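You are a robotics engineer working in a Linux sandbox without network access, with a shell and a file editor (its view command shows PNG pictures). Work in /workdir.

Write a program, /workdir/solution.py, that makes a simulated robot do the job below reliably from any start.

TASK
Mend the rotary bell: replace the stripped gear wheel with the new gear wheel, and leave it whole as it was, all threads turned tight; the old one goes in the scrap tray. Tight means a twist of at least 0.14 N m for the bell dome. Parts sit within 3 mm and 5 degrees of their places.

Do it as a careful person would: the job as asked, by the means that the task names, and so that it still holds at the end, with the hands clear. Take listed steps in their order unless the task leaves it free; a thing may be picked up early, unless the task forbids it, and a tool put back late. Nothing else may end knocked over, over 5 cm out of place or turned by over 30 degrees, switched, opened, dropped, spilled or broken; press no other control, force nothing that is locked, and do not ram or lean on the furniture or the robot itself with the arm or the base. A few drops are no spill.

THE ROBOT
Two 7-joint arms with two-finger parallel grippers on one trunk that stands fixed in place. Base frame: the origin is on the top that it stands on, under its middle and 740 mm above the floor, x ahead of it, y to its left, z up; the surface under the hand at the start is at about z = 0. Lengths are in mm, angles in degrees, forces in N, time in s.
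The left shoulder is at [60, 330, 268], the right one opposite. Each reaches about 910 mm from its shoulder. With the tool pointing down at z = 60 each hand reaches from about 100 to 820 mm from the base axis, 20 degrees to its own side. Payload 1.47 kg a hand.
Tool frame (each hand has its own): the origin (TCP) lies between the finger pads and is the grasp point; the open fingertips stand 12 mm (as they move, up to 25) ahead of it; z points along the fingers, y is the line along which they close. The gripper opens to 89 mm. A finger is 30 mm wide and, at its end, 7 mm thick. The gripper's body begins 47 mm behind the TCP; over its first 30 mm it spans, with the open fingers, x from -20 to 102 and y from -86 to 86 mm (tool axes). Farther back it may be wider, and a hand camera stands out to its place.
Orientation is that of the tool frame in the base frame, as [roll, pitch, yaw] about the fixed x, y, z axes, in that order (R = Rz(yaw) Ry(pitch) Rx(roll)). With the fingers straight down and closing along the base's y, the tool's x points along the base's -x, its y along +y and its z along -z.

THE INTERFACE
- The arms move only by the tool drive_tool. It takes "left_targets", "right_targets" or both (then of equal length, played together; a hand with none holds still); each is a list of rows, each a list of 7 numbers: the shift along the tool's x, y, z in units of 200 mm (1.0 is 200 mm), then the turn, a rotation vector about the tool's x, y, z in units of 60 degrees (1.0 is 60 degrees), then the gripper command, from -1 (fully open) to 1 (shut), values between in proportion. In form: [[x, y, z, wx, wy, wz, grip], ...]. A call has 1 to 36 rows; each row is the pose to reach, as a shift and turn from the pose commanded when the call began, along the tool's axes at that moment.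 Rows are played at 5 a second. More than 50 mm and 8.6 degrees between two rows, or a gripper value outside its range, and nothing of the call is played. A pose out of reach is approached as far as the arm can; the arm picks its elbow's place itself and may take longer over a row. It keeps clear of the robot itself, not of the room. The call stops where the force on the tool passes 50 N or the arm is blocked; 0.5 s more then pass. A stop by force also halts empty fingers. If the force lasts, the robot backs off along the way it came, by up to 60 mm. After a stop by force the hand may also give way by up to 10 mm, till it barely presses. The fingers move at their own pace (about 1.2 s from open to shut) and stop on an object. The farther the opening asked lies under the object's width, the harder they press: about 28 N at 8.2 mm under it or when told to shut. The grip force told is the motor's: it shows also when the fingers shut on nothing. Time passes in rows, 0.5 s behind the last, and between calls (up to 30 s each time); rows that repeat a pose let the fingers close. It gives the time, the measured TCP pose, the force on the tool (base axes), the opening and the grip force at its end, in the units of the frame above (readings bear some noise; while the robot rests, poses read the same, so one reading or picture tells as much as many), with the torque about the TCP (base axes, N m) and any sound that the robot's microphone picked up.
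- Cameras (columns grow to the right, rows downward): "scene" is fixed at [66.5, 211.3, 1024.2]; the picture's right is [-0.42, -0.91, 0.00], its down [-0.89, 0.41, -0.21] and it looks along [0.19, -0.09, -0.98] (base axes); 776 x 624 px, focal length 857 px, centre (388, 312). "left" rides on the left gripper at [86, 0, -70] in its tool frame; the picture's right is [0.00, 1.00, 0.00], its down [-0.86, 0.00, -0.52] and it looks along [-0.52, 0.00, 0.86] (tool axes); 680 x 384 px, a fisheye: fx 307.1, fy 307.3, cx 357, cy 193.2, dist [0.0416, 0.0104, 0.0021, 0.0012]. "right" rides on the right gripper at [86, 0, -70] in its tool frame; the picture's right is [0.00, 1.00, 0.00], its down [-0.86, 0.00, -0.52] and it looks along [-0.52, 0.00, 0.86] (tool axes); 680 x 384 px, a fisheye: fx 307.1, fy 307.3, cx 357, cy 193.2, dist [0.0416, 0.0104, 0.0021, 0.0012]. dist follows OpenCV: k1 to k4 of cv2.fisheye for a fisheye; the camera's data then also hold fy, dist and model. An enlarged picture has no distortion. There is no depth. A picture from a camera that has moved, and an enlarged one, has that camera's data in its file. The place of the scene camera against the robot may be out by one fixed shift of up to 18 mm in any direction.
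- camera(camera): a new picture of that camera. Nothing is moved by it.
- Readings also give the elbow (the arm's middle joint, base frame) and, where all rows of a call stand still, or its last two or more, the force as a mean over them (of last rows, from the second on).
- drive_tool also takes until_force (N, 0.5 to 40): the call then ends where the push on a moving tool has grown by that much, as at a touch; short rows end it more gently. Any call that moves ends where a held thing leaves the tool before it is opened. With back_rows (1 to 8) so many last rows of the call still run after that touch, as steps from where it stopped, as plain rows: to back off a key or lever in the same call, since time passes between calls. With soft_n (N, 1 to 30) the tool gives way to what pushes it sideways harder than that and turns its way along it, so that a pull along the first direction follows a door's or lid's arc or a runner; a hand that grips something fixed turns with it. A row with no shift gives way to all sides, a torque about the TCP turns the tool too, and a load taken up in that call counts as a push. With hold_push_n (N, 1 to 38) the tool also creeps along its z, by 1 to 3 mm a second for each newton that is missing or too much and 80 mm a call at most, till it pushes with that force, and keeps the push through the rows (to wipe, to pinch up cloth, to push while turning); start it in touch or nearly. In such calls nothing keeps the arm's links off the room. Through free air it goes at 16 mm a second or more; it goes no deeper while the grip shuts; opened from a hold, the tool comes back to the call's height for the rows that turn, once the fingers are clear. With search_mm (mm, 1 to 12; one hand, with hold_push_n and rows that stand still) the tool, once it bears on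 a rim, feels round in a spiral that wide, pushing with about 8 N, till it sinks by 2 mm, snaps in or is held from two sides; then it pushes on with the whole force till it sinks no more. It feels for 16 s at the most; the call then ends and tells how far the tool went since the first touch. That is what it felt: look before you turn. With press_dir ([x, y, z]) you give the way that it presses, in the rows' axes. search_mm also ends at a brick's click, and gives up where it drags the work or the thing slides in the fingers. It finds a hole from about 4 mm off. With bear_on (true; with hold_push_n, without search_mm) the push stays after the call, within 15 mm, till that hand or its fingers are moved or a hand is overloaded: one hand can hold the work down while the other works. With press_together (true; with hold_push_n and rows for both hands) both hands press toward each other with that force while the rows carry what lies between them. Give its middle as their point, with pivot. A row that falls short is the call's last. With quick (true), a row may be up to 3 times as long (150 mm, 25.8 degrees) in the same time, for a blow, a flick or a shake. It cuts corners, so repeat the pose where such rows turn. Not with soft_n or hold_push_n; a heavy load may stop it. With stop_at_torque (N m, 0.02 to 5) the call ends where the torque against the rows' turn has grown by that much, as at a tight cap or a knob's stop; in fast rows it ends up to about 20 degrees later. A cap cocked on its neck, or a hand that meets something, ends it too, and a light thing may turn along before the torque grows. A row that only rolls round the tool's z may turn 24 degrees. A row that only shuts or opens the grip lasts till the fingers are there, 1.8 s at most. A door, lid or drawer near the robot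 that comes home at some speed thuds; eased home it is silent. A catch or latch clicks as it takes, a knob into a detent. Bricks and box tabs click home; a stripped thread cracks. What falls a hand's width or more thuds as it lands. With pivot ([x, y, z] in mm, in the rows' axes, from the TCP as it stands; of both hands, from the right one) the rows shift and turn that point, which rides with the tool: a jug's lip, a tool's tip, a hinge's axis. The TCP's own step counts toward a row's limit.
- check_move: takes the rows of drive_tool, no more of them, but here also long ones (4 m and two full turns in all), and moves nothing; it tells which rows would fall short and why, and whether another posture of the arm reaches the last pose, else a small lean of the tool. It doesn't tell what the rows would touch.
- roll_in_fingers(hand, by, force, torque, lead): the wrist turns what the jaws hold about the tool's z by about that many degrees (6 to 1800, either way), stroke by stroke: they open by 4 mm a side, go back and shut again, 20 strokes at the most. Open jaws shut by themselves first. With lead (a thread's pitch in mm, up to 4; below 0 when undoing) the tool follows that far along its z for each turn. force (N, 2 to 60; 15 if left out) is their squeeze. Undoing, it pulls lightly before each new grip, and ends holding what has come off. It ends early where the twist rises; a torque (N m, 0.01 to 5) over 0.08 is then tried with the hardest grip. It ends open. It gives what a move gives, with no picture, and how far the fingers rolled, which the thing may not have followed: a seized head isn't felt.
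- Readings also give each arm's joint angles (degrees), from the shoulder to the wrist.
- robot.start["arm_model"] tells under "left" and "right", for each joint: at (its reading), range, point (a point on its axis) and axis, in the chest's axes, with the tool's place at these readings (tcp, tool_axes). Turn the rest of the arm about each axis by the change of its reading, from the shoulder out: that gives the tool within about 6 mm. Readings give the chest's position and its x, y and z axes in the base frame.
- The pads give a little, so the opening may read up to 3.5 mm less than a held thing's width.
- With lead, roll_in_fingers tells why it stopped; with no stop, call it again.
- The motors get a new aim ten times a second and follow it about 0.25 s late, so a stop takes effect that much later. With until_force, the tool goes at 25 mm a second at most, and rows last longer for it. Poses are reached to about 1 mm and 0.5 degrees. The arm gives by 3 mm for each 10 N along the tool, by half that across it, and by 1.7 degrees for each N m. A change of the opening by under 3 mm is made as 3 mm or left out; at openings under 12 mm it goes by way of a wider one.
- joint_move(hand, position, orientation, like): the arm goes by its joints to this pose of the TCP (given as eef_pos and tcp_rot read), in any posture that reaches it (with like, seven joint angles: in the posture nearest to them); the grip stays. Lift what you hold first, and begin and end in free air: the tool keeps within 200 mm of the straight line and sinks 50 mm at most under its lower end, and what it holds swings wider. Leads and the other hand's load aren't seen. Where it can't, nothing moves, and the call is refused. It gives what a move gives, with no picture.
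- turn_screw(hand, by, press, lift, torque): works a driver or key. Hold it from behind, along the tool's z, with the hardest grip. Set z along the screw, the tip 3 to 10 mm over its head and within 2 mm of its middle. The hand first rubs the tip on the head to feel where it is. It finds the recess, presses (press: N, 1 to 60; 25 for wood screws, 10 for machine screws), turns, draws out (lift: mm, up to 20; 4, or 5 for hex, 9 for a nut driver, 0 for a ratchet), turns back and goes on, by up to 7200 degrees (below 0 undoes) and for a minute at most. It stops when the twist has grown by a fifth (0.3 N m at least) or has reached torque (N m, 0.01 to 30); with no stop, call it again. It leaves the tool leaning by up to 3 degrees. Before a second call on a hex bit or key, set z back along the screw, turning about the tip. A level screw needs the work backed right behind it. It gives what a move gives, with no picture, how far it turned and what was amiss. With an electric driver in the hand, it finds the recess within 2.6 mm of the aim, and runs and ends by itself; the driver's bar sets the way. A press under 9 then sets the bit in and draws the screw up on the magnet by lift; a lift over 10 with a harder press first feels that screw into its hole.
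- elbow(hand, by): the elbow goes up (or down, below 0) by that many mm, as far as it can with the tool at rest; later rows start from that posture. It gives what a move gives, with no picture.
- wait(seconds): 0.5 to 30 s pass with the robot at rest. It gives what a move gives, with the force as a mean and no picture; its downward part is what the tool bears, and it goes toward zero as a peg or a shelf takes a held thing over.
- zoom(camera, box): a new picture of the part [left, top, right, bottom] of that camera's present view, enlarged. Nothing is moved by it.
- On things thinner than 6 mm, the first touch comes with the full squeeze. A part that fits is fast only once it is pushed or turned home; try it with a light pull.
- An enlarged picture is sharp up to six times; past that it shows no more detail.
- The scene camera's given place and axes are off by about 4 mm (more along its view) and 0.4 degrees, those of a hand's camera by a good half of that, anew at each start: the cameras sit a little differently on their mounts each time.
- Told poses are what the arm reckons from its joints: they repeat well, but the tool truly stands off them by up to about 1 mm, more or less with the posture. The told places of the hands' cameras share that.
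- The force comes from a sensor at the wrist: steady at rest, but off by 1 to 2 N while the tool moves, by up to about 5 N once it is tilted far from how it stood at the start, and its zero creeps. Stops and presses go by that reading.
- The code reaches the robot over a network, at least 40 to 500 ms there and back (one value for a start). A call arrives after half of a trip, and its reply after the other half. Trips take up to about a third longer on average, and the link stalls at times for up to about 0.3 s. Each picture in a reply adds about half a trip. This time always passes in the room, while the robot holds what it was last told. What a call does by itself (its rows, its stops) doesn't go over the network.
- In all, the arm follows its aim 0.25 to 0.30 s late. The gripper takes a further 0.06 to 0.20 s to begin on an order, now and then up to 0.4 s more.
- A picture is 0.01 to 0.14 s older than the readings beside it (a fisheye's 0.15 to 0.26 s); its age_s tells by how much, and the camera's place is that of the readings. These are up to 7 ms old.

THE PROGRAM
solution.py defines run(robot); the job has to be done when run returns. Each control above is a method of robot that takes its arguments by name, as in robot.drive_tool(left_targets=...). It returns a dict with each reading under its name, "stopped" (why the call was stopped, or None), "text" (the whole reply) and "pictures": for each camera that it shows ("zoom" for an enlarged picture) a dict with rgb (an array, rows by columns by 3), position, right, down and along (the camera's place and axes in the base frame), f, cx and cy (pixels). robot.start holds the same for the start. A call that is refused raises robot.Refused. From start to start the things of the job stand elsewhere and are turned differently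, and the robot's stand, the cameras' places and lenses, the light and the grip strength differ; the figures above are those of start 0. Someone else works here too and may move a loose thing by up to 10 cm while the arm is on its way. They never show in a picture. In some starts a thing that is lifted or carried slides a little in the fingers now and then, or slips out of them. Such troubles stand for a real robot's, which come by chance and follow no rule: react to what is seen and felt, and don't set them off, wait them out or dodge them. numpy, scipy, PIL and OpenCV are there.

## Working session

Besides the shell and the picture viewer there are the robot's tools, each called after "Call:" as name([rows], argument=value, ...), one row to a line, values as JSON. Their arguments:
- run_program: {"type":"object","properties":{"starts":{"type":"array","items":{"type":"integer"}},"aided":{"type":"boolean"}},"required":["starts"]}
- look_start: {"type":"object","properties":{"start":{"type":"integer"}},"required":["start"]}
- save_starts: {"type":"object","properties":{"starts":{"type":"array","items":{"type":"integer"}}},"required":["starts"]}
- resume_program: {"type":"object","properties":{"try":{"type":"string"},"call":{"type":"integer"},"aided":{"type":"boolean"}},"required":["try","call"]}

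Start 0 reads:
t: 0.0
left_eef_pos: [413.2, 337.8, 297.9]
left_tcp_rot: [180.0, 0.1, -179.9]
left_wrist_force: [0.0, 0.0, 0.0]
left_ft_torque: [0.0, 0.0, 0.0]
left_opening: 88.8
left_grasp_force: 0.0
left_joint angles: [-54.7, -35.1, 41.2, 128.1, 22.6, 80.4, 157.1]
left_elbow: [9.1, 199.1, 530.2]
right_eef_pos: [388.3, -51.9, 306.3]
right_tcp_rot: [180.0, 0.0, 180.0]
right_wrist_force: [0.0, 0.0, 0.0]
right_ft_torque: [0.0, 0.0, 0.0]
right_opening: 88.8
right_grasp_force: 0.0
right_joint angles: [36.1, -9.5, 3.8, 114.3, 0.7, 75.2, -140.3]
right_elbow: [61.1, -325.1, 565.9]
chest position: [-0.1, 0.0, 268.0]
chest axes: [[1.0, 0.0004, 0.0], [-0.0004, 1.0, 0.0], [0.0, 0.0, 1.0]]
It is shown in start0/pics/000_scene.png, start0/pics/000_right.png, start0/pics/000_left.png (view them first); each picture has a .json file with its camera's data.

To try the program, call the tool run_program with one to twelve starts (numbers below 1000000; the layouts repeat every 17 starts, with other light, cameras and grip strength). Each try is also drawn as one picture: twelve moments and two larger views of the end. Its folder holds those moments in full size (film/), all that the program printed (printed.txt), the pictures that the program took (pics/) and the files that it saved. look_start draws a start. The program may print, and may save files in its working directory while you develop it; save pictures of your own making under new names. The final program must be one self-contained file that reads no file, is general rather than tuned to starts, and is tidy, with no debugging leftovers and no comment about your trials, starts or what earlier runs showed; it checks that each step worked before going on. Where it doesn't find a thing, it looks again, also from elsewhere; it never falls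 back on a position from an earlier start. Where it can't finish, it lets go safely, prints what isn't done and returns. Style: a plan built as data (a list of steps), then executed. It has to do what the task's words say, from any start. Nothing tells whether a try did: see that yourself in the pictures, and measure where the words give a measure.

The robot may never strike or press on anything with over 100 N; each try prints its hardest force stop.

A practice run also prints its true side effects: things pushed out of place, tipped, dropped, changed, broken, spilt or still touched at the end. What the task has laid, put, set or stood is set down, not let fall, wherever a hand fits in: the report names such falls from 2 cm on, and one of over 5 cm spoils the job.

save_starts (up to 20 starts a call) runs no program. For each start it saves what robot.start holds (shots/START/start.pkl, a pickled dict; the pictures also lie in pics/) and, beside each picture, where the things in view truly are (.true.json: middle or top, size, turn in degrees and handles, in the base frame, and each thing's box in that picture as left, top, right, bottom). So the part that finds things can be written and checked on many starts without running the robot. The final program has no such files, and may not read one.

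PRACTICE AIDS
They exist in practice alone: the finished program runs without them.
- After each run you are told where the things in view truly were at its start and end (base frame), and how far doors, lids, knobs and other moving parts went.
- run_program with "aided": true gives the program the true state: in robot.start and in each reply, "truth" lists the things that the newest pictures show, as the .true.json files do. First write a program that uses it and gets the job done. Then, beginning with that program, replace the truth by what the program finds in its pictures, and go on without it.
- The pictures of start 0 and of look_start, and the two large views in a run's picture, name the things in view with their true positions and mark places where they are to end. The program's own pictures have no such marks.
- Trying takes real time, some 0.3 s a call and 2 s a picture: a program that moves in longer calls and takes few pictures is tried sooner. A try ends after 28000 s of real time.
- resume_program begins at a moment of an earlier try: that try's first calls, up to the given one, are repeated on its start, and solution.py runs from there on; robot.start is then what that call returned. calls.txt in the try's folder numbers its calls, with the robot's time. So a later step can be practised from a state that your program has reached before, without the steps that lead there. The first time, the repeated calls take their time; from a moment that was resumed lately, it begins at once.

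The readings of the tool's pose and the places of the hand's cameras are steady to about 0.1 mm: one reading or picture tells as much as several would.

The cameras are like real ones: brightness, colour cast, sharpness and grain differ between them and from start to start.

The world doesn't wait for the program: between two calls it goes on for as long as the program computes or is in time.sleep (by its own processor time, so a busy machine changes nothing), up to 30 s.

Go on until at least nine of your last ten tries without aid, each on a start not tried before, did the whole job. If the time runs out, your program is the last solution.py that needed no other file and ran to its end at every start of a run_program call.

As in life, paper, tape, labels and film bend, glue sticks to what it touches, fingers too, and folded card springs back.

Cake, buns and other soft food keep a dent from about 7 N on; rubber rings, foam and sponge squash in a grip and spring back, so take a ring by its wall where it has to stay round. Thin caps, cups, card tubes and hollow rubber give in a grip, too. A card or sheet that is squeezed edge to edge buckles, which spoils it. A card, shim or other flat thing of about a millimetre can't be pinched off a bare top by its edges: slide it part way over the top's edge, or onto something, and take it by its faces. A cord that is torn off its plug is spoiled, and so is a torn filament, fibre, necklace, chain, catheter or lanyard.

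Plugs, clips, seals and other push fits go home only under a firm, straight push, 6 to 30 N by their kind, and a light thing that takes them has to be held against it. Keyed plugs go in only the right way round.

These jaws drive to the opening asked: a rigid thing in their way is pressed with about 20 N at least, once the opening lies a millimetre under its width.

```bash
cd /workdir; ls -laR . | head -50; cat start0/pics/*.json; nproc; free -g; python3 -c "import sys,cv2,scipy,numpy;print(sys.version,cv2.__version__,scipy.__version__,numpy.__version__)"
```

```text
.:
total 16
drwxr-xr-x  4 agent agent 4096 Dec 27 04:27 .
drwxr-xr-x 22 root  root  4096 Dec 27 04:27 ..
drwxr-xr-x  2 agent agent 4096 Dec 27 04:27 pics
drwxr-xr-x  3 agent agent 4096 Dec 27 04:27 start0

./pics:
total 8
drwxr-xr-x 2 agent agent 4096 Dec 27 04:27 .
drwxr-xr-x 4 agent agent 4096 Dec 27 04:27 ..

./start0:
total 12
drwxr-xr-x 3 agent agent 4096 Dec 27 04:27 .
drwxr-xr-x 4 agent agent 4096 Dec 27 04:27 ..
drwxr-xr-x 2 agent agent 4096 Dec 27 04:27 pics

./start0/pics:
total 1396
drwxr-xr-x 2 agent agent   4096 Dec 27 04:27 .
drwxr-xr-x 3 agent agent   4096 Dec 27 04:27 ..
-rw-r--r-- 1 agent agent    269 Jan  1  1970 000_left.json
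-rw-r--r-- 1 agent agent 421781 Jan  1  1970 000_left.png
-rw-r--r-- 1 agent agent    269 Jan  1  1970 000_right.json
-rw-r--r-- 1 agent agent 400341 Jan  1  1970 000_right.png
-rw-r--r-- 1 agent agent    193 Jan  1  1970 000_scene.json
-rw-r--r-- 1 agent agent 583595 Jan  1  1970 000_scene.png
{"position": [327.5, 337.5, 368.3], "right": [-0.0013, 1.0, -0.0013], "down": [0.8554, 0.0018, 0.5179], "along": [0.5179, -0.0004, -0.8554], "f": 307.1, "cx": 357.0, "cy": 193.2, "fy": 307.3, "dist": [0.0416, 0.0104, 0.0021, 0.0012], "model": "fisheye", "age_s": 0.197}{"position": [303.4, -51.0, 377.8], "right": [-0.0003, 1.0, -0.0018], "down": [0.8561, 0.0011, 0.5168], "along": [0.5168, -0.0015, -0.8561], "f": 307.1, "cx": 357.0, "cy": 193.2, "fy": 307.3, "dist": [0.0416, 0.0104, 0.0021, 0.0012], "model": "fisheye", "age_s": 0.226}{"position": [66.5, 211.3, 1024.2], "right": [-0.4172, -0.9088, 0.0], "down": [-0.889, 0.4081, -0.2077], "along": [0.1888, -0.0866, -0.9782], "f": 857.2, "cx": 388.0, "cy": 312.0, "age_s": 0.1}2
               total        used        free      shared  buff/cache   available
Mem:               3           0           3           0           0           3
Swap:              0           0           0
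3.13.15 (main, Aug  5 2026, 12:25:43) [GCC 15.3.0] 4.12.0 1.16.1 2.3.5
```

View /workdir/start0/pics/000_scene.png

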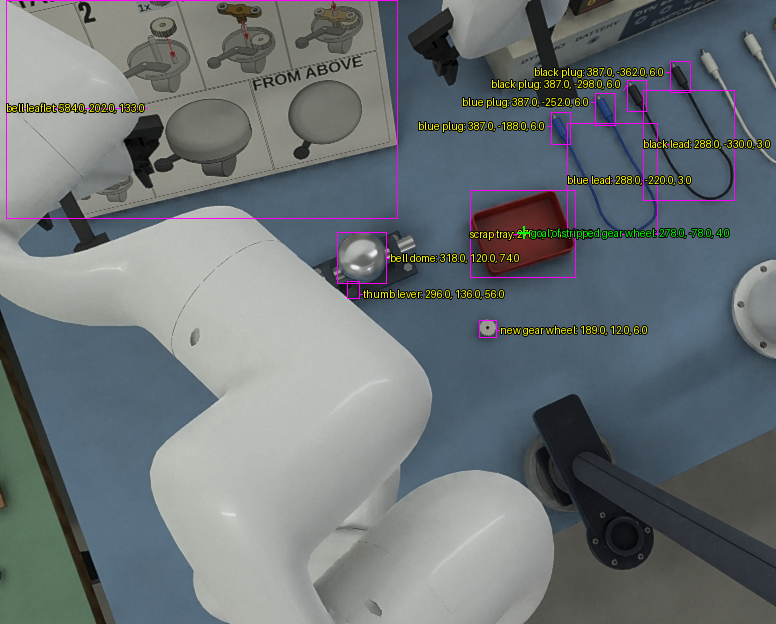

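View /workdir/start0/pics/000_right.png

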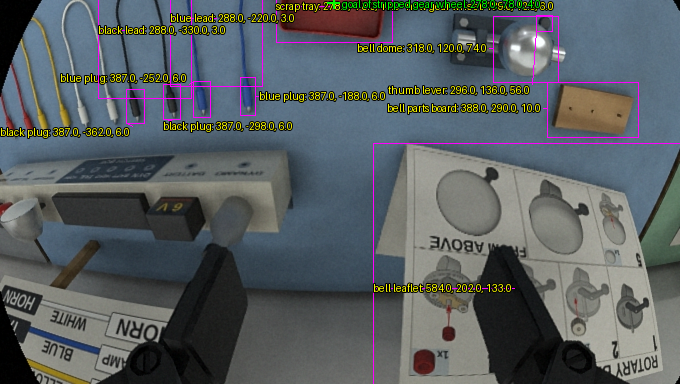

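View /workdir/start0/pics/000_left.png

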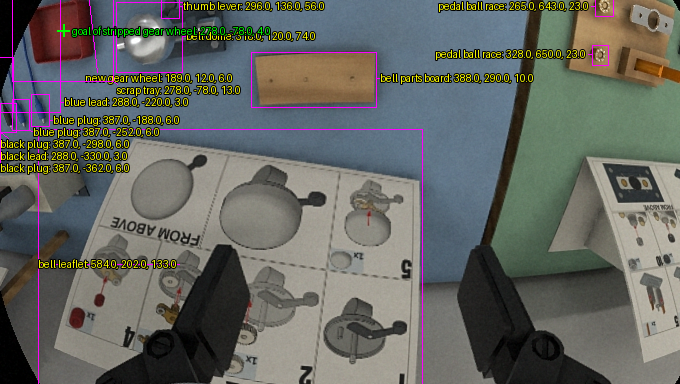

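Call:
save_starts(starts=[0,1,2,3,4,5,6,7,8,9,10,11,12,13,14,15,16])

```text
shots/0: start.pkl, pics/000_scene.true.json, pics/000_right.true.json, pics/000_left.true.json
shots/1: start.pkl, pics/000_scene.true.json, pics/000_right.true.json, pics/000_left.true.json
shots/2: start.pkl, pics/000_scene.true.json, pics/000_right.true.json, pics/000_left.true.json
shots/3: start.pkl, pics/000_scene.true.json, pics/000_right.true.json, pics/000_left.true.json
shots/4: start.pkl, pics/000_scene.true.json, pics/000_right.true.json, pics/000_left.true.json
shots/5: start.pkl, pics/000_scene.true.json, pics/000_right.true.json, pics/000_left.true.json
shots/6: start.pkl, pics/000_scene.true.json, pics/000_right.true.json, pics/000_left.true.json
shots/7: start.pkl, pics/000_scene.true.json, pics/000_right.true.json, pics/000_left.true.json
shots/8: start.pkl, pics/000_scene.true.json, pics/000_right.true.json, pics/000_left.true.json
shots/9: start.pkl, pics/000_scene.true.json, pics/000_right.true.json, pics/000_left.true.json
shots/10: start.pkl, pics/000_scene.true.json, pics/000_right.true.json, pics/000_left.true.json
shots/11: start.pkl, pics/000_scene.true.json, pics/000_right.true.json, pics/000_left.true.json
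shots/12: start.pkl, pics/000_scene.true.json, pics/000_right.true.json, pics/000_left.true.json
shots/13: start.pkl, pics/000_scene.true.json, pics/000_right.true.json, pics/000_left.true.json
shots/14: start.pkl, pics/000_scene.true.json, pics/000_right.true.json, pics/000_left.true.json
shots/15: start.pkl, pics/000_scene.true.json, pics/000_right.true.json, pics/000_left.true.json
shots/16: start.pkl, pics/000_scene.true.json, pics/000_right.true.json, pics/000_left.true.json
```

```bash
cd /workdir; ls shots/0 shots/0/pics; cat shots/0/pics/000_scene.true.json; echo; python3 -c "
import pickle,pprint
s=pickle.load(open('shots/0/start.pkl','rb'))
for k,v in s.items():
    if k=='pictures':
        for c,p in v.items(): print(c,{a:(b if a!='rgb' else b.shape) for a,b in p.items()})
    else: print(k,':',v)
"
```

```text
shots/0:
pics
start.pkl

shots/0/pics:
000_left.json
000_left.png
000_left.true.json
000_right.json
000_right.png
000_right.true.json
000_scene.json
000_scene.png
000_scene.true.json
{"time_s": 0.0, "things": [{"name": "new gear wheel", "centre": [189.0, 12.0, 6.0], "size": [20.0, 20.0, 11.0], "yaw": -35.0, "tilt": 0, "foot_top_z": [0.0, 11.0], "box": [479, 320, 496, 337]}, {"name": "bell dome", "centre": [318.0, 120.0, 74.0], "size": [58.0, 58.0, 28.0], "yaw": -90.0, "tilt": 0, "foot_top_z": [60.0, 88.0], "box": [337, 232, 386, 283]}, {"name": "bell scrap", "top": [278.0, -78.0, 4.0], "size": [104.0, 74.0], "yaw": 83.0}, {"name": "bell parts board", "centre": [388.0, 290.0, 10.0], "size": [140.0, 60.0, 20.0], "yaw": -90.0, "tilt": 0, "foot_top_z": [0.0, 20.0]}, {"name": "bell leaflet", "centre": [584.0, 202.0, 133.0], "size": [420.0, 193.0, 265.0], "yaw": -100.0, "tilt": 0, "foot_top_z": [0.0, 265.0], "box": [6, 0, 397, 218]}, {"name": "scrap tray",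 "centre": [278.0, -78.0, 13.0], "size": [110.0, 80.0, 26.0], "yaw": 83.0, "tilt": 0, "foot_top_z": [0.0, 26.0], "box": [470, 190, 575, 277]}, {"name": "thumb lever", "centre": [296.0, 136.0, 56.0], "moves": "turns", "axis": [0.0, 0.0, -1.0], "pivot": [308.0, 129.0, 56.0], "now": -0.0, "shut_open": [0.0, 24.0], "box": [347, 281, 359, 298]}, {"name": "blue plug", "centre": [387.0, -188.0, 6.0], "size": [12.0, 12.0, 46.0], "yaw": 90.0, "tilt": 90, "foot_top_z": [0.0, 12.0], "box": [551, 112, 570, 144]}, {"name": "blue plug", "centre": [387.0, -252.0, 6.0], "size": [12.0, 12.0, 46.0], "yaw": 90.0, "tilt": 90, "foot_top_z": [0.0, 12.0], "box": [595, 93, 615, 125]}, {"name": "blue lead", "centre": [288.0, -220.0, 3.0], "corners": [[233.0, -195.0, 2.0], [233.0, -245.0, 2.0], [366.0, -252.0, 6.0], [366.0, -188.0, 6.0]], "top_z": 6.0, "box": [567, 123, 657, 234]}, {"name": "black plug", "centre": [387.0, -298.0, 6.0], "size": [12.0, 12.0, 46.0], "yaw": 90.0, "tilt": 90, "foot_top_z": [0.0, 12.0], "box": [627, 80, 646, 111]}, {"name": "pedal ball race", "centre": [328.0, 650.0, 23.0], "size": [19.0, 19.0, 5.0], "yaw": -90.0, "tilt": 0, "foot_top_z": [20.0, 25.0]}, {"name": "black lead", "centre": [288.0, -330.0, 3.0], "corners": [[229.0, -312.0, 2.0], [230.0, -352.0, 2.0], [366.0, -362.0, 6.0], [366.0, -298.0, 6.0]], "top_z": 6.0, "box": [643, 90, 734, 200]}, {"name": "black plug", "centre": [387.0, -362.0, 6.0], "size": [12.0, 12.0, 46.0], "yaw": 90.0, "tilt": 90, "foot_top_z": [0.0, 12.0], "box": [670, 61, 690, 92]}, {"name": "pedal ball race", "centre": [265.0, 643.0, 23.0], "size": [19.0, 19.0, 5.0], "yaw": -90.0, "tilt": 0, "foot_top_z": [20.0, 25.0]}]}
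stopped : None
text : t: 0.0
left_eef_pos: [413.2, 337.8, 297.9]
left_tcp_rot: [180.0, 0.1, -179.9]
left_wrist_force: [0.0, 0.0, 0.0]
left_ft_torque: [0.0, 0.0, 0.0]
left_opening: 88.8
left_grasp_force: 0.0
left_joint angles: [-54.7, -35.1, 41.2, 128.1, 22.6, 80.4, 157.1]
left_elbow: [9.1, 199.1, 530.2]
right_eef_pos: [388.3, -51.9, 306.3]
right_tcp_rot: [180.0, 0.0, 180.0]
right_wrist_force: [0.0, 0.0, 0.0]
right_ft_torque: [0.0, 0.0, 0.0]
right_opening: 88.8
right_grasp_force: 0.0
right_joint angles: [36.1, -9.5, 3.8, 114.3, 0.7, 75.2, -140.3]
right_elbow: [61.1, -325.1, 565.9]
chest position: [-0.1, 0.0, 268.0]
chest axes: [[1.0, 0.0004, 0.0], [-0.0004, 1.0, 0.0], [0.0, 0.0, 1.0]]
t : 0.0
left_eef_pos : [413.2, 337.8, 297.9]
left_tcp_rot : [180.0, 0.1, -179.9]
left_wrist_force : [0.0, 0.0, 0.0]
left_ft_torque : [0.0, 0.0, 0.0]
left_opening : 88.8
left_grasp_force : 0.0
left_joint angles : [-54.7, -35.1, 41.2, 128.1, 22.6, 80.4, 157.1]
left_elbow : [9.1, 199.1, 530.2]
right_eef_pos : [388.3, -51.9, 306.3]
right_tcp_rot : [180.0, 0.0, 180.0]
right_wrist_force : [0.0, 0.0, 0.0]
right_ft_torque : [0.0, 0.0, 0.0]
right_opening : 88.8
right_grasp_force : 0.0
right_joint angles : [36.1, -9.5, 3.8, 114.3, 0.7, 75.2, -140.3]
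right_elbow : [61.1, -325.1, 565.9]
chest position : [-0.1, 0.0, 268.0]
chest axes : [[1.0, 0.0004, 0.0], [-0.0004, 1.0, 0.0], [0.0, 0.0, 1.0]]
scene {'position': array([  66.5,  211.3, 1024.2]), 'right': array([-0.4172, -0.9088,  0.    ]), 'down': array([-0.889 ,  0.4081, -0.2077]), 'along': array([ 0.1888, -0.0866, -0.9782]), 'f': 857.2, 'cx': 388.0, 'cy': 312.0, 'age_s': 0.1, 'rgb': (624, 776, 3)}
right {'position': array([303.4, -51. , 377.8]), 'right': array([-3.0e-04,  1.0e+00, -1.8e-03]), 'down': array([0.8561, 0.0011, 0.5168]), 'along': array([ 0.5168, -0.0015, -0.8561]), 'f': 307.1, 'cx': 357.0, 'cy': 193.2, 'fy': 307.3, 'dist': array([0.0416, 0.0104, 0.0021, 0.0012]), 'model': 'fisheye', 'age_s': 0.226, 'rgb': (384, 680, 3)}
left {'position': array([327.5, 337.5, 368.3]), 'right': array([-0.0013,  1.    , -0.0013]), 'down': array([0.8554, 0.0018, 0.5179]), 'along': array([ 5.179e-01, -4.000e-04, -8.554e-01]), 'f': 307.1, 'cx': 357.0, 'cy': 193.2, 'fy': 307.3, 'dist': array([0.0416, 0.0104, 0.0021, 0.0012]), 'model': 'fisheye', 'age_s': 0.197, 'rgb': (384, 680, 3)}
arm_model : {'left': {'at': [-54.69, -35.11, 41.22, 128.14, 22.62, 80.43, 157.06], 'range': [[-175.0, 175.0], [-116.0, 118.0], [-175.0, 175.0], [-3.0, 181.0], [-175.0, 175.0], [-95.0, 178.0], [-175.0, 175.0]], 'point': [[60.0, 330.0, 0.0], [60.0, 330.0, 0.0], [-37.4, 192.5, 239.7], [9.5, 198.9, 262.4], [343.0, 308.0, 276.5], [343.0, 308.0, 276.5], [413.1, 337.6, 179.6]], 'axis': [[0.0, 0.0, -1.0], [-0.816, 0.578, 0.0], [0.3324, 0.4693, -0.8181], [-0.3021, 0.8747, 0.379], [-0.908, -0.3851, 0.1649], [-0.3905, 0.9206, -0.0004], [-0.0013, -0.0001, 1.0]], 'slides': [False, False, False, False, False, False, False], 'tcp': [413.3, 337.7, 29.8], 'tool_axes': [[-1.0, -0.0009, -0.0013], [-0.0009, 1.0, 0.0001],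 [0.0013, 0.0001, -1.0]]}, 'right': {'at': [36.13, -9.52, 3.8, 114.27, 0.65, 75.24, -140.28], 'range': [[-175.0, 175.0], [-116.0, 118.0], [-175.0, 175.0], [-3.0, 181.0], [-175.0, 175.0], [-95.0, 178.0], [-175.0, 175.0]], 'point': [[60.0, -330.0, 0.0], [60.0, -330.0, 0.0], [20.8, -358.6, 289.0], [60.5, -325.3, 297.7], [329.9, -100.4, 285.3], [329.9, -100.4, 285.3], [388.4, -51.8, 188.3]], 'axis': [[0.0, 0.0, 1.0], [-0.5897, 0.8077, 0.0], [-0.1336, -0.0976, 0.9862], [-0.6412, 0.7673, -0.011], [0.7438, 0.6179, -0.2549], [-0.639, 0.7692, 0.0001], [-0.0001, 0.0, -1.0]], 'slides': [False, False, False, False, False, False, False], 'tcp': [388.3, -51.8, 38.5], 'tool_axes': [[-1.0, 0.0001, 0.0001], [0.0001, 1.0, 0.0], [-0.0001, 0.0, -1.0]]}}
```

```bash
cd /workdir; python3 -c "
import json,pickle,glob
import numpy as np
for i in range(17):
    T={}
    for c in ['scene','left','right']:
        for t in json.load(open(f'shots/{i}/pics/000_{c}.true.json'))['things']:
            T.setdefault(t['name'],t)
    s=pickle.load(open(f'shots/{i}/start.pkl','rb'))
    print('---',i,s['left_eef_pos'],s['right_eef_pos'],s['pictures']['scene']['position'],s['pictures']['scene']['along'],s['pictures']['scene']['f'], s['chest position'])
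    for n in ['new gear wheel','bell dome','thumb lever','scrap tray','bell parts board','bell leaflet']:
        t=T.get(n)
        if t: print('  ',n,t['centre'],t.get('size'),t.get('yaw'),t.get('pivot'))
    print('  ',[n for n in T if n not in ['new gear wheel','bell dome','thumb lever','scrap tray','bell parts board','bell leaflet']])
from PIL import Image
for k in range(3):
    im=Image.new('RGB',(776*3,624*2))
    for j in range(6):
        i=k*6+j
        if i<17: im.paste(Image.open(f'shots/{i}/pics/000_scene.png'),(776*(j%3),624*(j//3)))
    im.save(f'/tmp/m{k}.png')
"
```

```text
--- 0 [413.2, 337.8, 297.9] [388.3, -51.9, 306.3] [  66.5  211.3 1024.2] [ 0.1888 -0.0866 -0.9782] 857.2 [-0.1, 0.0, 268.0]
   new gear wheel [189.0, 12.0, 6.0] [20.0, 20.0, 11.0] -35.0 None
   bell dome [318.0, 120.0, 74.0] [58.0, 58.0, 28.0] -90.0 None
   thumb lever [296.0, 136.0, 56.0] None None [308.0, 129.0, 56.0]
   scrap tray [278.0, -78.0, 13.0] [110.0, 80.0, 26.0] 83.0 None
   bell parts board [388.0, 290.0, 10.0] [140.0, 60.0, 20.0] -90.0 None
   bell leaflet [584.0, 202.0, 133.0] [420.0, 193.0, 265.0] -100.0 None
   ['bell scrap', 'blue plug', 'blue lead', 'black plug', 'pedal ball race', 'black lead']
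--- 1 [329.4, 325.4, 385.3] [389.4, 36.4, 308.5] [-332.1 -314.6  419.5] [ 0.7227  0.6347 -0.2736] 857.2 [0.1, 0.0, 268.0]
   new gear wheel [408.0, 33.0, 6.0] [20.0, 20.0, 11.0] -35.0 None
   bell dome [318.0, 170.0, 74.0] [58.0, 58.0, 28.0] -90.0 None
   thumb lever [296.0, 186.0, 56.0] None None [308.0, 179.0, 56.0]
   scrap tray [207.0, 149.0, 13.0] [110.0, 80.0, 26.0] 43.0 None
   bell parts board [388.0, 340.0, 10.0] [140.0, 60.0, 20.0] -90.0 None
   bell leaflet [605.0, 295.0, 133.0] [420.0, 193.0, 265.0] -90.0 None
   ['bell scrap', 'blue plug', 'blue lead', 'black plug']
--- 2 [388.5, 518.4, 348.5] [390.4, 29.6, 359.1] [ -79.4  -14.  1286.6] [ 0.2701  0.1344 -0.9534] 857.2 [0.1, -0.0, 268.2]
   new gear wheel [184.0, 115.0, 6.0] [20.0, 20.0, 11.0] -156.0 None
   bell dome [318.0, 170.0, 74.0] [58.0, 58.0, 28.0] -90.0 None
   thumb lever [296.0, 186.0, 56.0] None None [308.0, 179.0, 56.0]
   scrap tray [205.0, 33.0, 13.0] [110.0, 80.0, 26.0] 166.0 None
   bell parts board [388.0, 340.0, 10.0] [140.0, 60.0, 20.0] -90.0 None
   bell leaflet [577.0, 280.0, 133.0] [420.0, 193.0, 265.0] -81.0 None
   ['bell scrap', 'pedal ball race', 'blue plug', 'pedal reflector', 'blue lead', 'pedal parts board', 'end plate']
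--- 3 [342.8, 189.6, 368.8] [362.2, -148.2, 330.7] [ -5.9 158.6 997.3] [ 0.2277 -0.1629 -0.96  ] 856.6 [0.0, -0.0, 267.9]
   new gear wheel [103.0, -21.0, 6.0] [20.0, 20.0, 11.0] 50.0 None
   bell dome [268.0, 70.0, 74.0] [58.0, 58.0, 28.0] -90.0 None
   thumb lever [246.0, 86.0, 56.0] None None [258.0, 79.0, 56.0]
   scrap tray [328.0, -100.0, 13.0] [110.0, 80.0, 26.0] -90.0 None
   bell parts board [338.0, 240.0, 10.0] [140.0, 60.0, 20.0] -90.0 None
   bell leaflet [551.0, 98.0, 133.0] [420.0, 193.0, 265.0] -88.0 None
   ['bell scrap', 'blue plug', 'blue lead', 'black plug', 'black lead', 'white plug']
--- 4 [454.0, 249.0, 284.9] [357.4, -160.2, 323.7] [ -87.6  -10.8 1309.2] [ 0.2573  0.051  -0.965 ] 857.2 [-0.0, -0.1, 268.0]
   new gear wheel [224.0, 12.0, 6.0] [20.0, 20.0, 11.0] -27.0 None
   bell dome [318.0, 20.0, 74.0] [58.0, 58.0, 28.0] -90.0 None
   thumb lever [296.0, 36.0, 56.0] None None [308.0, 29.0, 56.0]
   scrap tray [393.0, -22.0, 13.0] [110.0, 80.0, 26.0] -85.0 None
   bell parts board [388.0, 190.0, 10.0] [140.0, 60.0, 20.0] -90.0 None
   bell leaflet [577.0, 124.0, 133.0] [420.0, 193.0, 265.0] -92.0 None
   ['bell scrap', 'blue plug', 'blue lead', 'black plug', 'pedal ball race', 'black lead']
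--- 5 [414.7, 206.0, 361.4] [364.4, -143.0, 324.2] [  10.  1097.5  436.8] [ 0.2973 -0.933  -0.2027] 857.2 [0.0, -0.1, 268.0]
   new gear wheel [340.0, -18.0, 6.0] [20.0, 20.0, 11.0] 114.0 None
   bell dome [268.0, 70.0, 74.0] [58.0, 58.0, 28.0] -90.0 None
   thumb lever [246.0, 86.0, 56.0] None None [258.0, 79.0, 56.0]
   scrap tray [213.0, -90.0, 13.0] [110.0, 80.0, 26.0] 144.0 None
   bell parts board [338.0, 240.0, 10.0] [140.0, 60.0, 20.0] -90.0 None
   bell leaflet [546.0, 29.0, 133.0] [420.0, 193.0, 265.0] -93.0 None
   ['bell scrap', 'blue plug', 'blue lead', 'black plug', 'black lead', 'white plug']
--- 6 [428.5, 444.3, 331.5] [391.6, 8.6, 380.2] [  65.4  141.5 1006.8] [ 0.1952  0.003  -0.9808] 857.2 [0.1, 0.0, 268.0]
   new gear wheel [265.0, -40.0, 6.0] [20.0, 20.0, 11.0] 26.0 None
   bell dome [268.0, 170.0, 74.0] [58.0, 58.0, 28.0] -90.0 None
   thumb lever [246.0, 186.0, 56.0] None None [258.0, 179.0, 56.0]
   scrap tray [145.0, -14.0, 13.0] [110.0, 80.0, 26.0] -96.0 None
   bell parts board [338.0, 340.0, 10.0] [140.0, 60.0, 20.0] -90.0 None
   bell leaflet [554.0, 225.0, 133.0] [420.0, 193.0, 265.0] -88.0 None
   ['bell scrap', 'blue plug', 'pedal ball race', 'blue lead']
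--- 7 [438.2, 149.5, 298.0] [353.3, -168.5, 372.7] [-20.5 -30.9 981.8] [ 2.652e-01  5.000e-04 -9.642e-01] 754.7 [-0.1, 0.1, 268.2]
   new gear wheel [376.0, -73.0, 6.0] [20.0, 20.0, 11.0] 9.0 None
   bell dome [318.0, 20.0, 74.0] [58.0, 58.0, 28.0] -90.0 None
   thumb lever [296.0, 36.0, 56.0] None None [308.0, 29.0, 56.0]
   scrap tray [187.0, -157.0, 13.0] [110.0, 80.0, 26.0] 50.0 None
   bell parts board [388.0, 190.0, 10.0] [140.0, 60.0, 20.0] -90.0 None
   bell leaflet [550.0, 69.0, 133.0] [420.0, 193.0, 265.0] -93.0 None
   ['bell scrap', 'blue plug', 'blue lead', 'black plug']
--- 8 [380.4, 263.5, 287.8] [385.2, -72.3, 286.7] [-248.7 -312.7  748.2] [ 0.5919  0.4599 -0.6619] 857.2 [-0.2, 0.1, 268.0]
   new gear wheel [218.0, 23.0, 6.0] [20.0, 20.0, 11.0] 6.0 None
   bell dome [318.0, 120.0, 74.0] [58.0, 58.0, 28.0] -90.0 None
   thumb lever [296.0, 136.0, 56.0] None None [308.0, 129.0, 56.0]
   scrap tray [261.0, -98.0, 13.0] [110.0, 80.0, 26.0] -61.0 None
   bell parts board [388.0, 290.0, 10.0] [140.0, 60.0, 20.0] -90.0 None
   bell leaflet [576.0, 208.0, 133.0] [420.0, 193.0, 265.0] -96.0 None
   ['bell scrap', 'blue plug', 'blue lead', 'black plug', 'black lead', 'white plug']
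--- 9 [446.1, 410.4, 324.9] [389.0, -44.5, 283.6] [109.6 146.9 972. ] [ 0.2317 -0.0574 -0.9711] 846.6 [0.1, -0.0, 267.8]
   new gear wheel [330.0, -8.0, 6.0] [20.0, 20.0, 11.0] 180.0 None
   bell dome [318.0, 120.0, 74.0] [58.0, 58.0, 28.0] -90.0 None
   thumb lever [296.0, 136.0, 56.0] None None [308.0, 129.0, 56.0]
   scrap tray [409.0, 97.0, 13.0] [110.0, 80.0, 26.0] 92.0 None
   bell parts board [388.0, 290.0, 10.0] [140.0, 60.0, 20.0] -90.0 None
   bell leaflet [613.0, 100.0, 133.0] [420.0, 193.0, 265.0] -89.0 None
   ['bell scrap', 'blue plug', 'blue lead', 'black plug', 'pedal ball race', 'black lead', 'pedal reflector']
--- 10 [383.2, 260.4, 373.0] [388.0, -51.5, 337.1] [-71.5  94.1 960. ] [ 0.3196 -0.0022 -0.9475] 723.7 [-0.0, 0.1, 268.1]
   new gear wheel [166.0, 13.0, 6.0] [20.0, 20.0, 11.0] -169.0 None
   bell dome [268.0, 120.0, 74.0] [58.0, 58.0, 28.0] -90.0 None
   thumb lever [246.0, 136.0, 56.0] None None [258.0, 129.0, 56.0]
   scrap tray [331.0, -14.0, 13.0] [110.0, 80.0, 26.0] -32.0 None
   bell parts board [338.0, 290.0, 10.0] [140.0, 60.0, 20.0] -90.0 None
   bell leaflet [556.0, 148.0, 133.0] [420.0, 193.0, 265.0] -95.0 None
   ['bell scrap', 'blue plug', 'blue lead', 'black plug']
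--- 11 [372.6, 120.4, 379.2] [378.7, -266.3, 319.6] [ 26.2  75.7 912.1] [ 0.358  -0.1196 -0.926 ] 857.2 [-0.1, 0.2, 267.9]
   new gear wheel [350.0, -137.0, 6.0] [20.0, 20.0, 11.0] -29.0 None
   bell dome [318.0, -30.0, 74.0] [58.0, 58.0, 28.0] -90.0 None
   thumb lever [296.0, -14.0, 56.0] None None [308.0, -21.0, 56.0]
   scrap tray [412.0, -8.0, 13.0] [110.0, 80.0, 26.0] -166.0 None
   bell parts board [388.0, 140.0, 10.0] [140.0, 60.0, 20.0] -90.0 None
   bell leaflet [608.0, -25.0, 133.0] [420.0, 193.0, 265.0] -94.0 None
   ['bell scrap', 'blue plug', 'blue lead', 'black plug', 'black lead', 'white plug']
--- 12 [461.7, 426.3, 318.2] [386.8, -60.6, 321.6] [ 40.3 139.5 964. ] [ 0.2548 -0.0278 -0.9666] 778.2 [0.1, -0.1, 268.0]
   new gear wheel [251.0, 101.0, 6.0] [20.0, 20.0, 11.0] 35.0 None
   bell dome [318.0, 120.0, 74.0] [58.0, 58.0, 28.0] -90.0 None
   thumb lever [296.0, 136.0, 56.0] None None [308.0, 129.0, 56.0]
   scrap tray [370.0, -3.0, 13.0] [110.0, 80.0, 26.0] -58.0 None
   bell parts board [388.0, 290.0, 10.0] [140.0, 60.0, 20.0] -90.0 None
   bell leaflet [612.0, 111.0, 133.0] [420.0, 193.0, 265.0] -93.0 None
   ['bell scrap', 'blue plug', 'blue lead', 'pedal ball race', 'black plug', 'pedal reflector', 'black lead']
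--- 13 [385.7, 256.2, 297.5] [383.3, -81.7, 284.2] [ 122.8   22.5 1003.1] [ 0.1811  0.0092 -0.9834] 537.1 [-0.1, -0.0, 268.1]
   new gear wheel [171.0, 39.0, 6.0] [20.0, 20.0, 11.0] 118.0 None
   bell dome [318.0, 70.0, 74.0] [58.0, 58.0, 28.0] -90.0 None
   thumb lever [296.0, 86.0, 56.0] None None [308.0, 79.0, 56.0]
   scrap tray [365.0, -69.0, 13.0] [110.0, 80.0, 26.0] -34.0 None
   bell parts board [388.0, 240.0, 10.0] [140.0, 60.0, 20.0] -90.0 None
   bell leaflet [615.0, 80.0, 133.0] [420.0, 193.0, 265.0] -90.0 None
   ['bell scrap', 'blue plug', 'blue lead', 'black plug', 'black lead', 'pedal ball race']
--- 14 [431.6, 447.5, 377.4] [387.1, -55.5, 326.3] [108.5 -12.5 962.8] [ 0.1883  0.1271 -0.9738] 675.5 [0.1, 0.1, 268.0]
   new gear wheel [426.0, 110.0, 6.0] [20.0, 20.0, 11.0] 130.0 None
   bell dome [318.0, 170.0, 74.0] [58.0, 58.0, 28.0] -90.0 None
   thumb lever [296.0, 186.0, 56.0] None None [308.0, 179.0, 56.0]
   scrap tray [284.0, -58.0, 13.0] [110.0, 80.0, 26.0] 95.0 None
   bell parts board [388.0, 340.0, 10.0] [140.0, 60.0, 20.0] -90.0 None
   bell leaflet [603.0, 154.0, 133.0] [420.0, 193.0, 265.0] -87.0 None
   ['bell scrap', 'blue plug', 'blue lead', 'black plug', 'black lead', 'white plug', 'pedal ball race']
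--- 15 [421.4, 191.3, 306.6] [407.4, -219.3, 307.9] [ 33.4 -95.1 966.1] [ 0.239   0.0793 -0.9678] 857.2 [0.0, 0.1, 268.1]
   new gear wheel [378.0, 73.0, 6.0] [20.0, 20.0, 11.0] -79.0 None
   bell dome [318.0, 20.0, 74.0] [58.0, 58.0, 28.0] -90.0 None
   thumb lever [296.0, 36.0, 56.0] None None [308.0, 29.0, 56.0]
   scrap tray [269.0, -171.0, 13.0] [110.0, 80.0, 26.0] 136.0 None
   bell parts board [388.0, 190.0, 10.0] [140.0, 60.0, 20.0] -90.0 None
   bell leaflet [586.0, 62.0, 133.0] [420.0, 193.0, 265.0] -99.0 None
   ['bell scrap', 'blue plug', 'blue lead', 'black plug', 'black lead', 'white plug']
--- 16 [371.8, 275.2, 300.2] [380.6, -91.3, 296.1] [ -9.3 248.9 923. ] [ 0.3022 -0.2897 -0.9082] 857.2 [0.2, 0.1, 268.1]
   new gear wheel [181.0, 42.0, 6.0] [20.0, 20.0, 11.0] -90.0 None
   bell dome [268.0, 70.0, 74.0] [58.0, 58.0, 28.0] -90.0 None
   thumb lever [246.0, 86.0, 56.0] None None [258.0, 79.0, 56.0]
   scrap tray [315.0, -65.0, 13.0] [110.0, 80.0, 26.0] -144.0 None
   bell parts board [338.0, 240.0, 10.0] [140.0, 60.0, 20.0] -90.0 None
   bell leaflet [543.0, 98.0, 133.0] [420.0, 193.0, 265.0] -85.0 None
   ['bell scrap', 'blue plug', 'blue lead', 'black plug', 'black lead', 'pedal ball race']
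```

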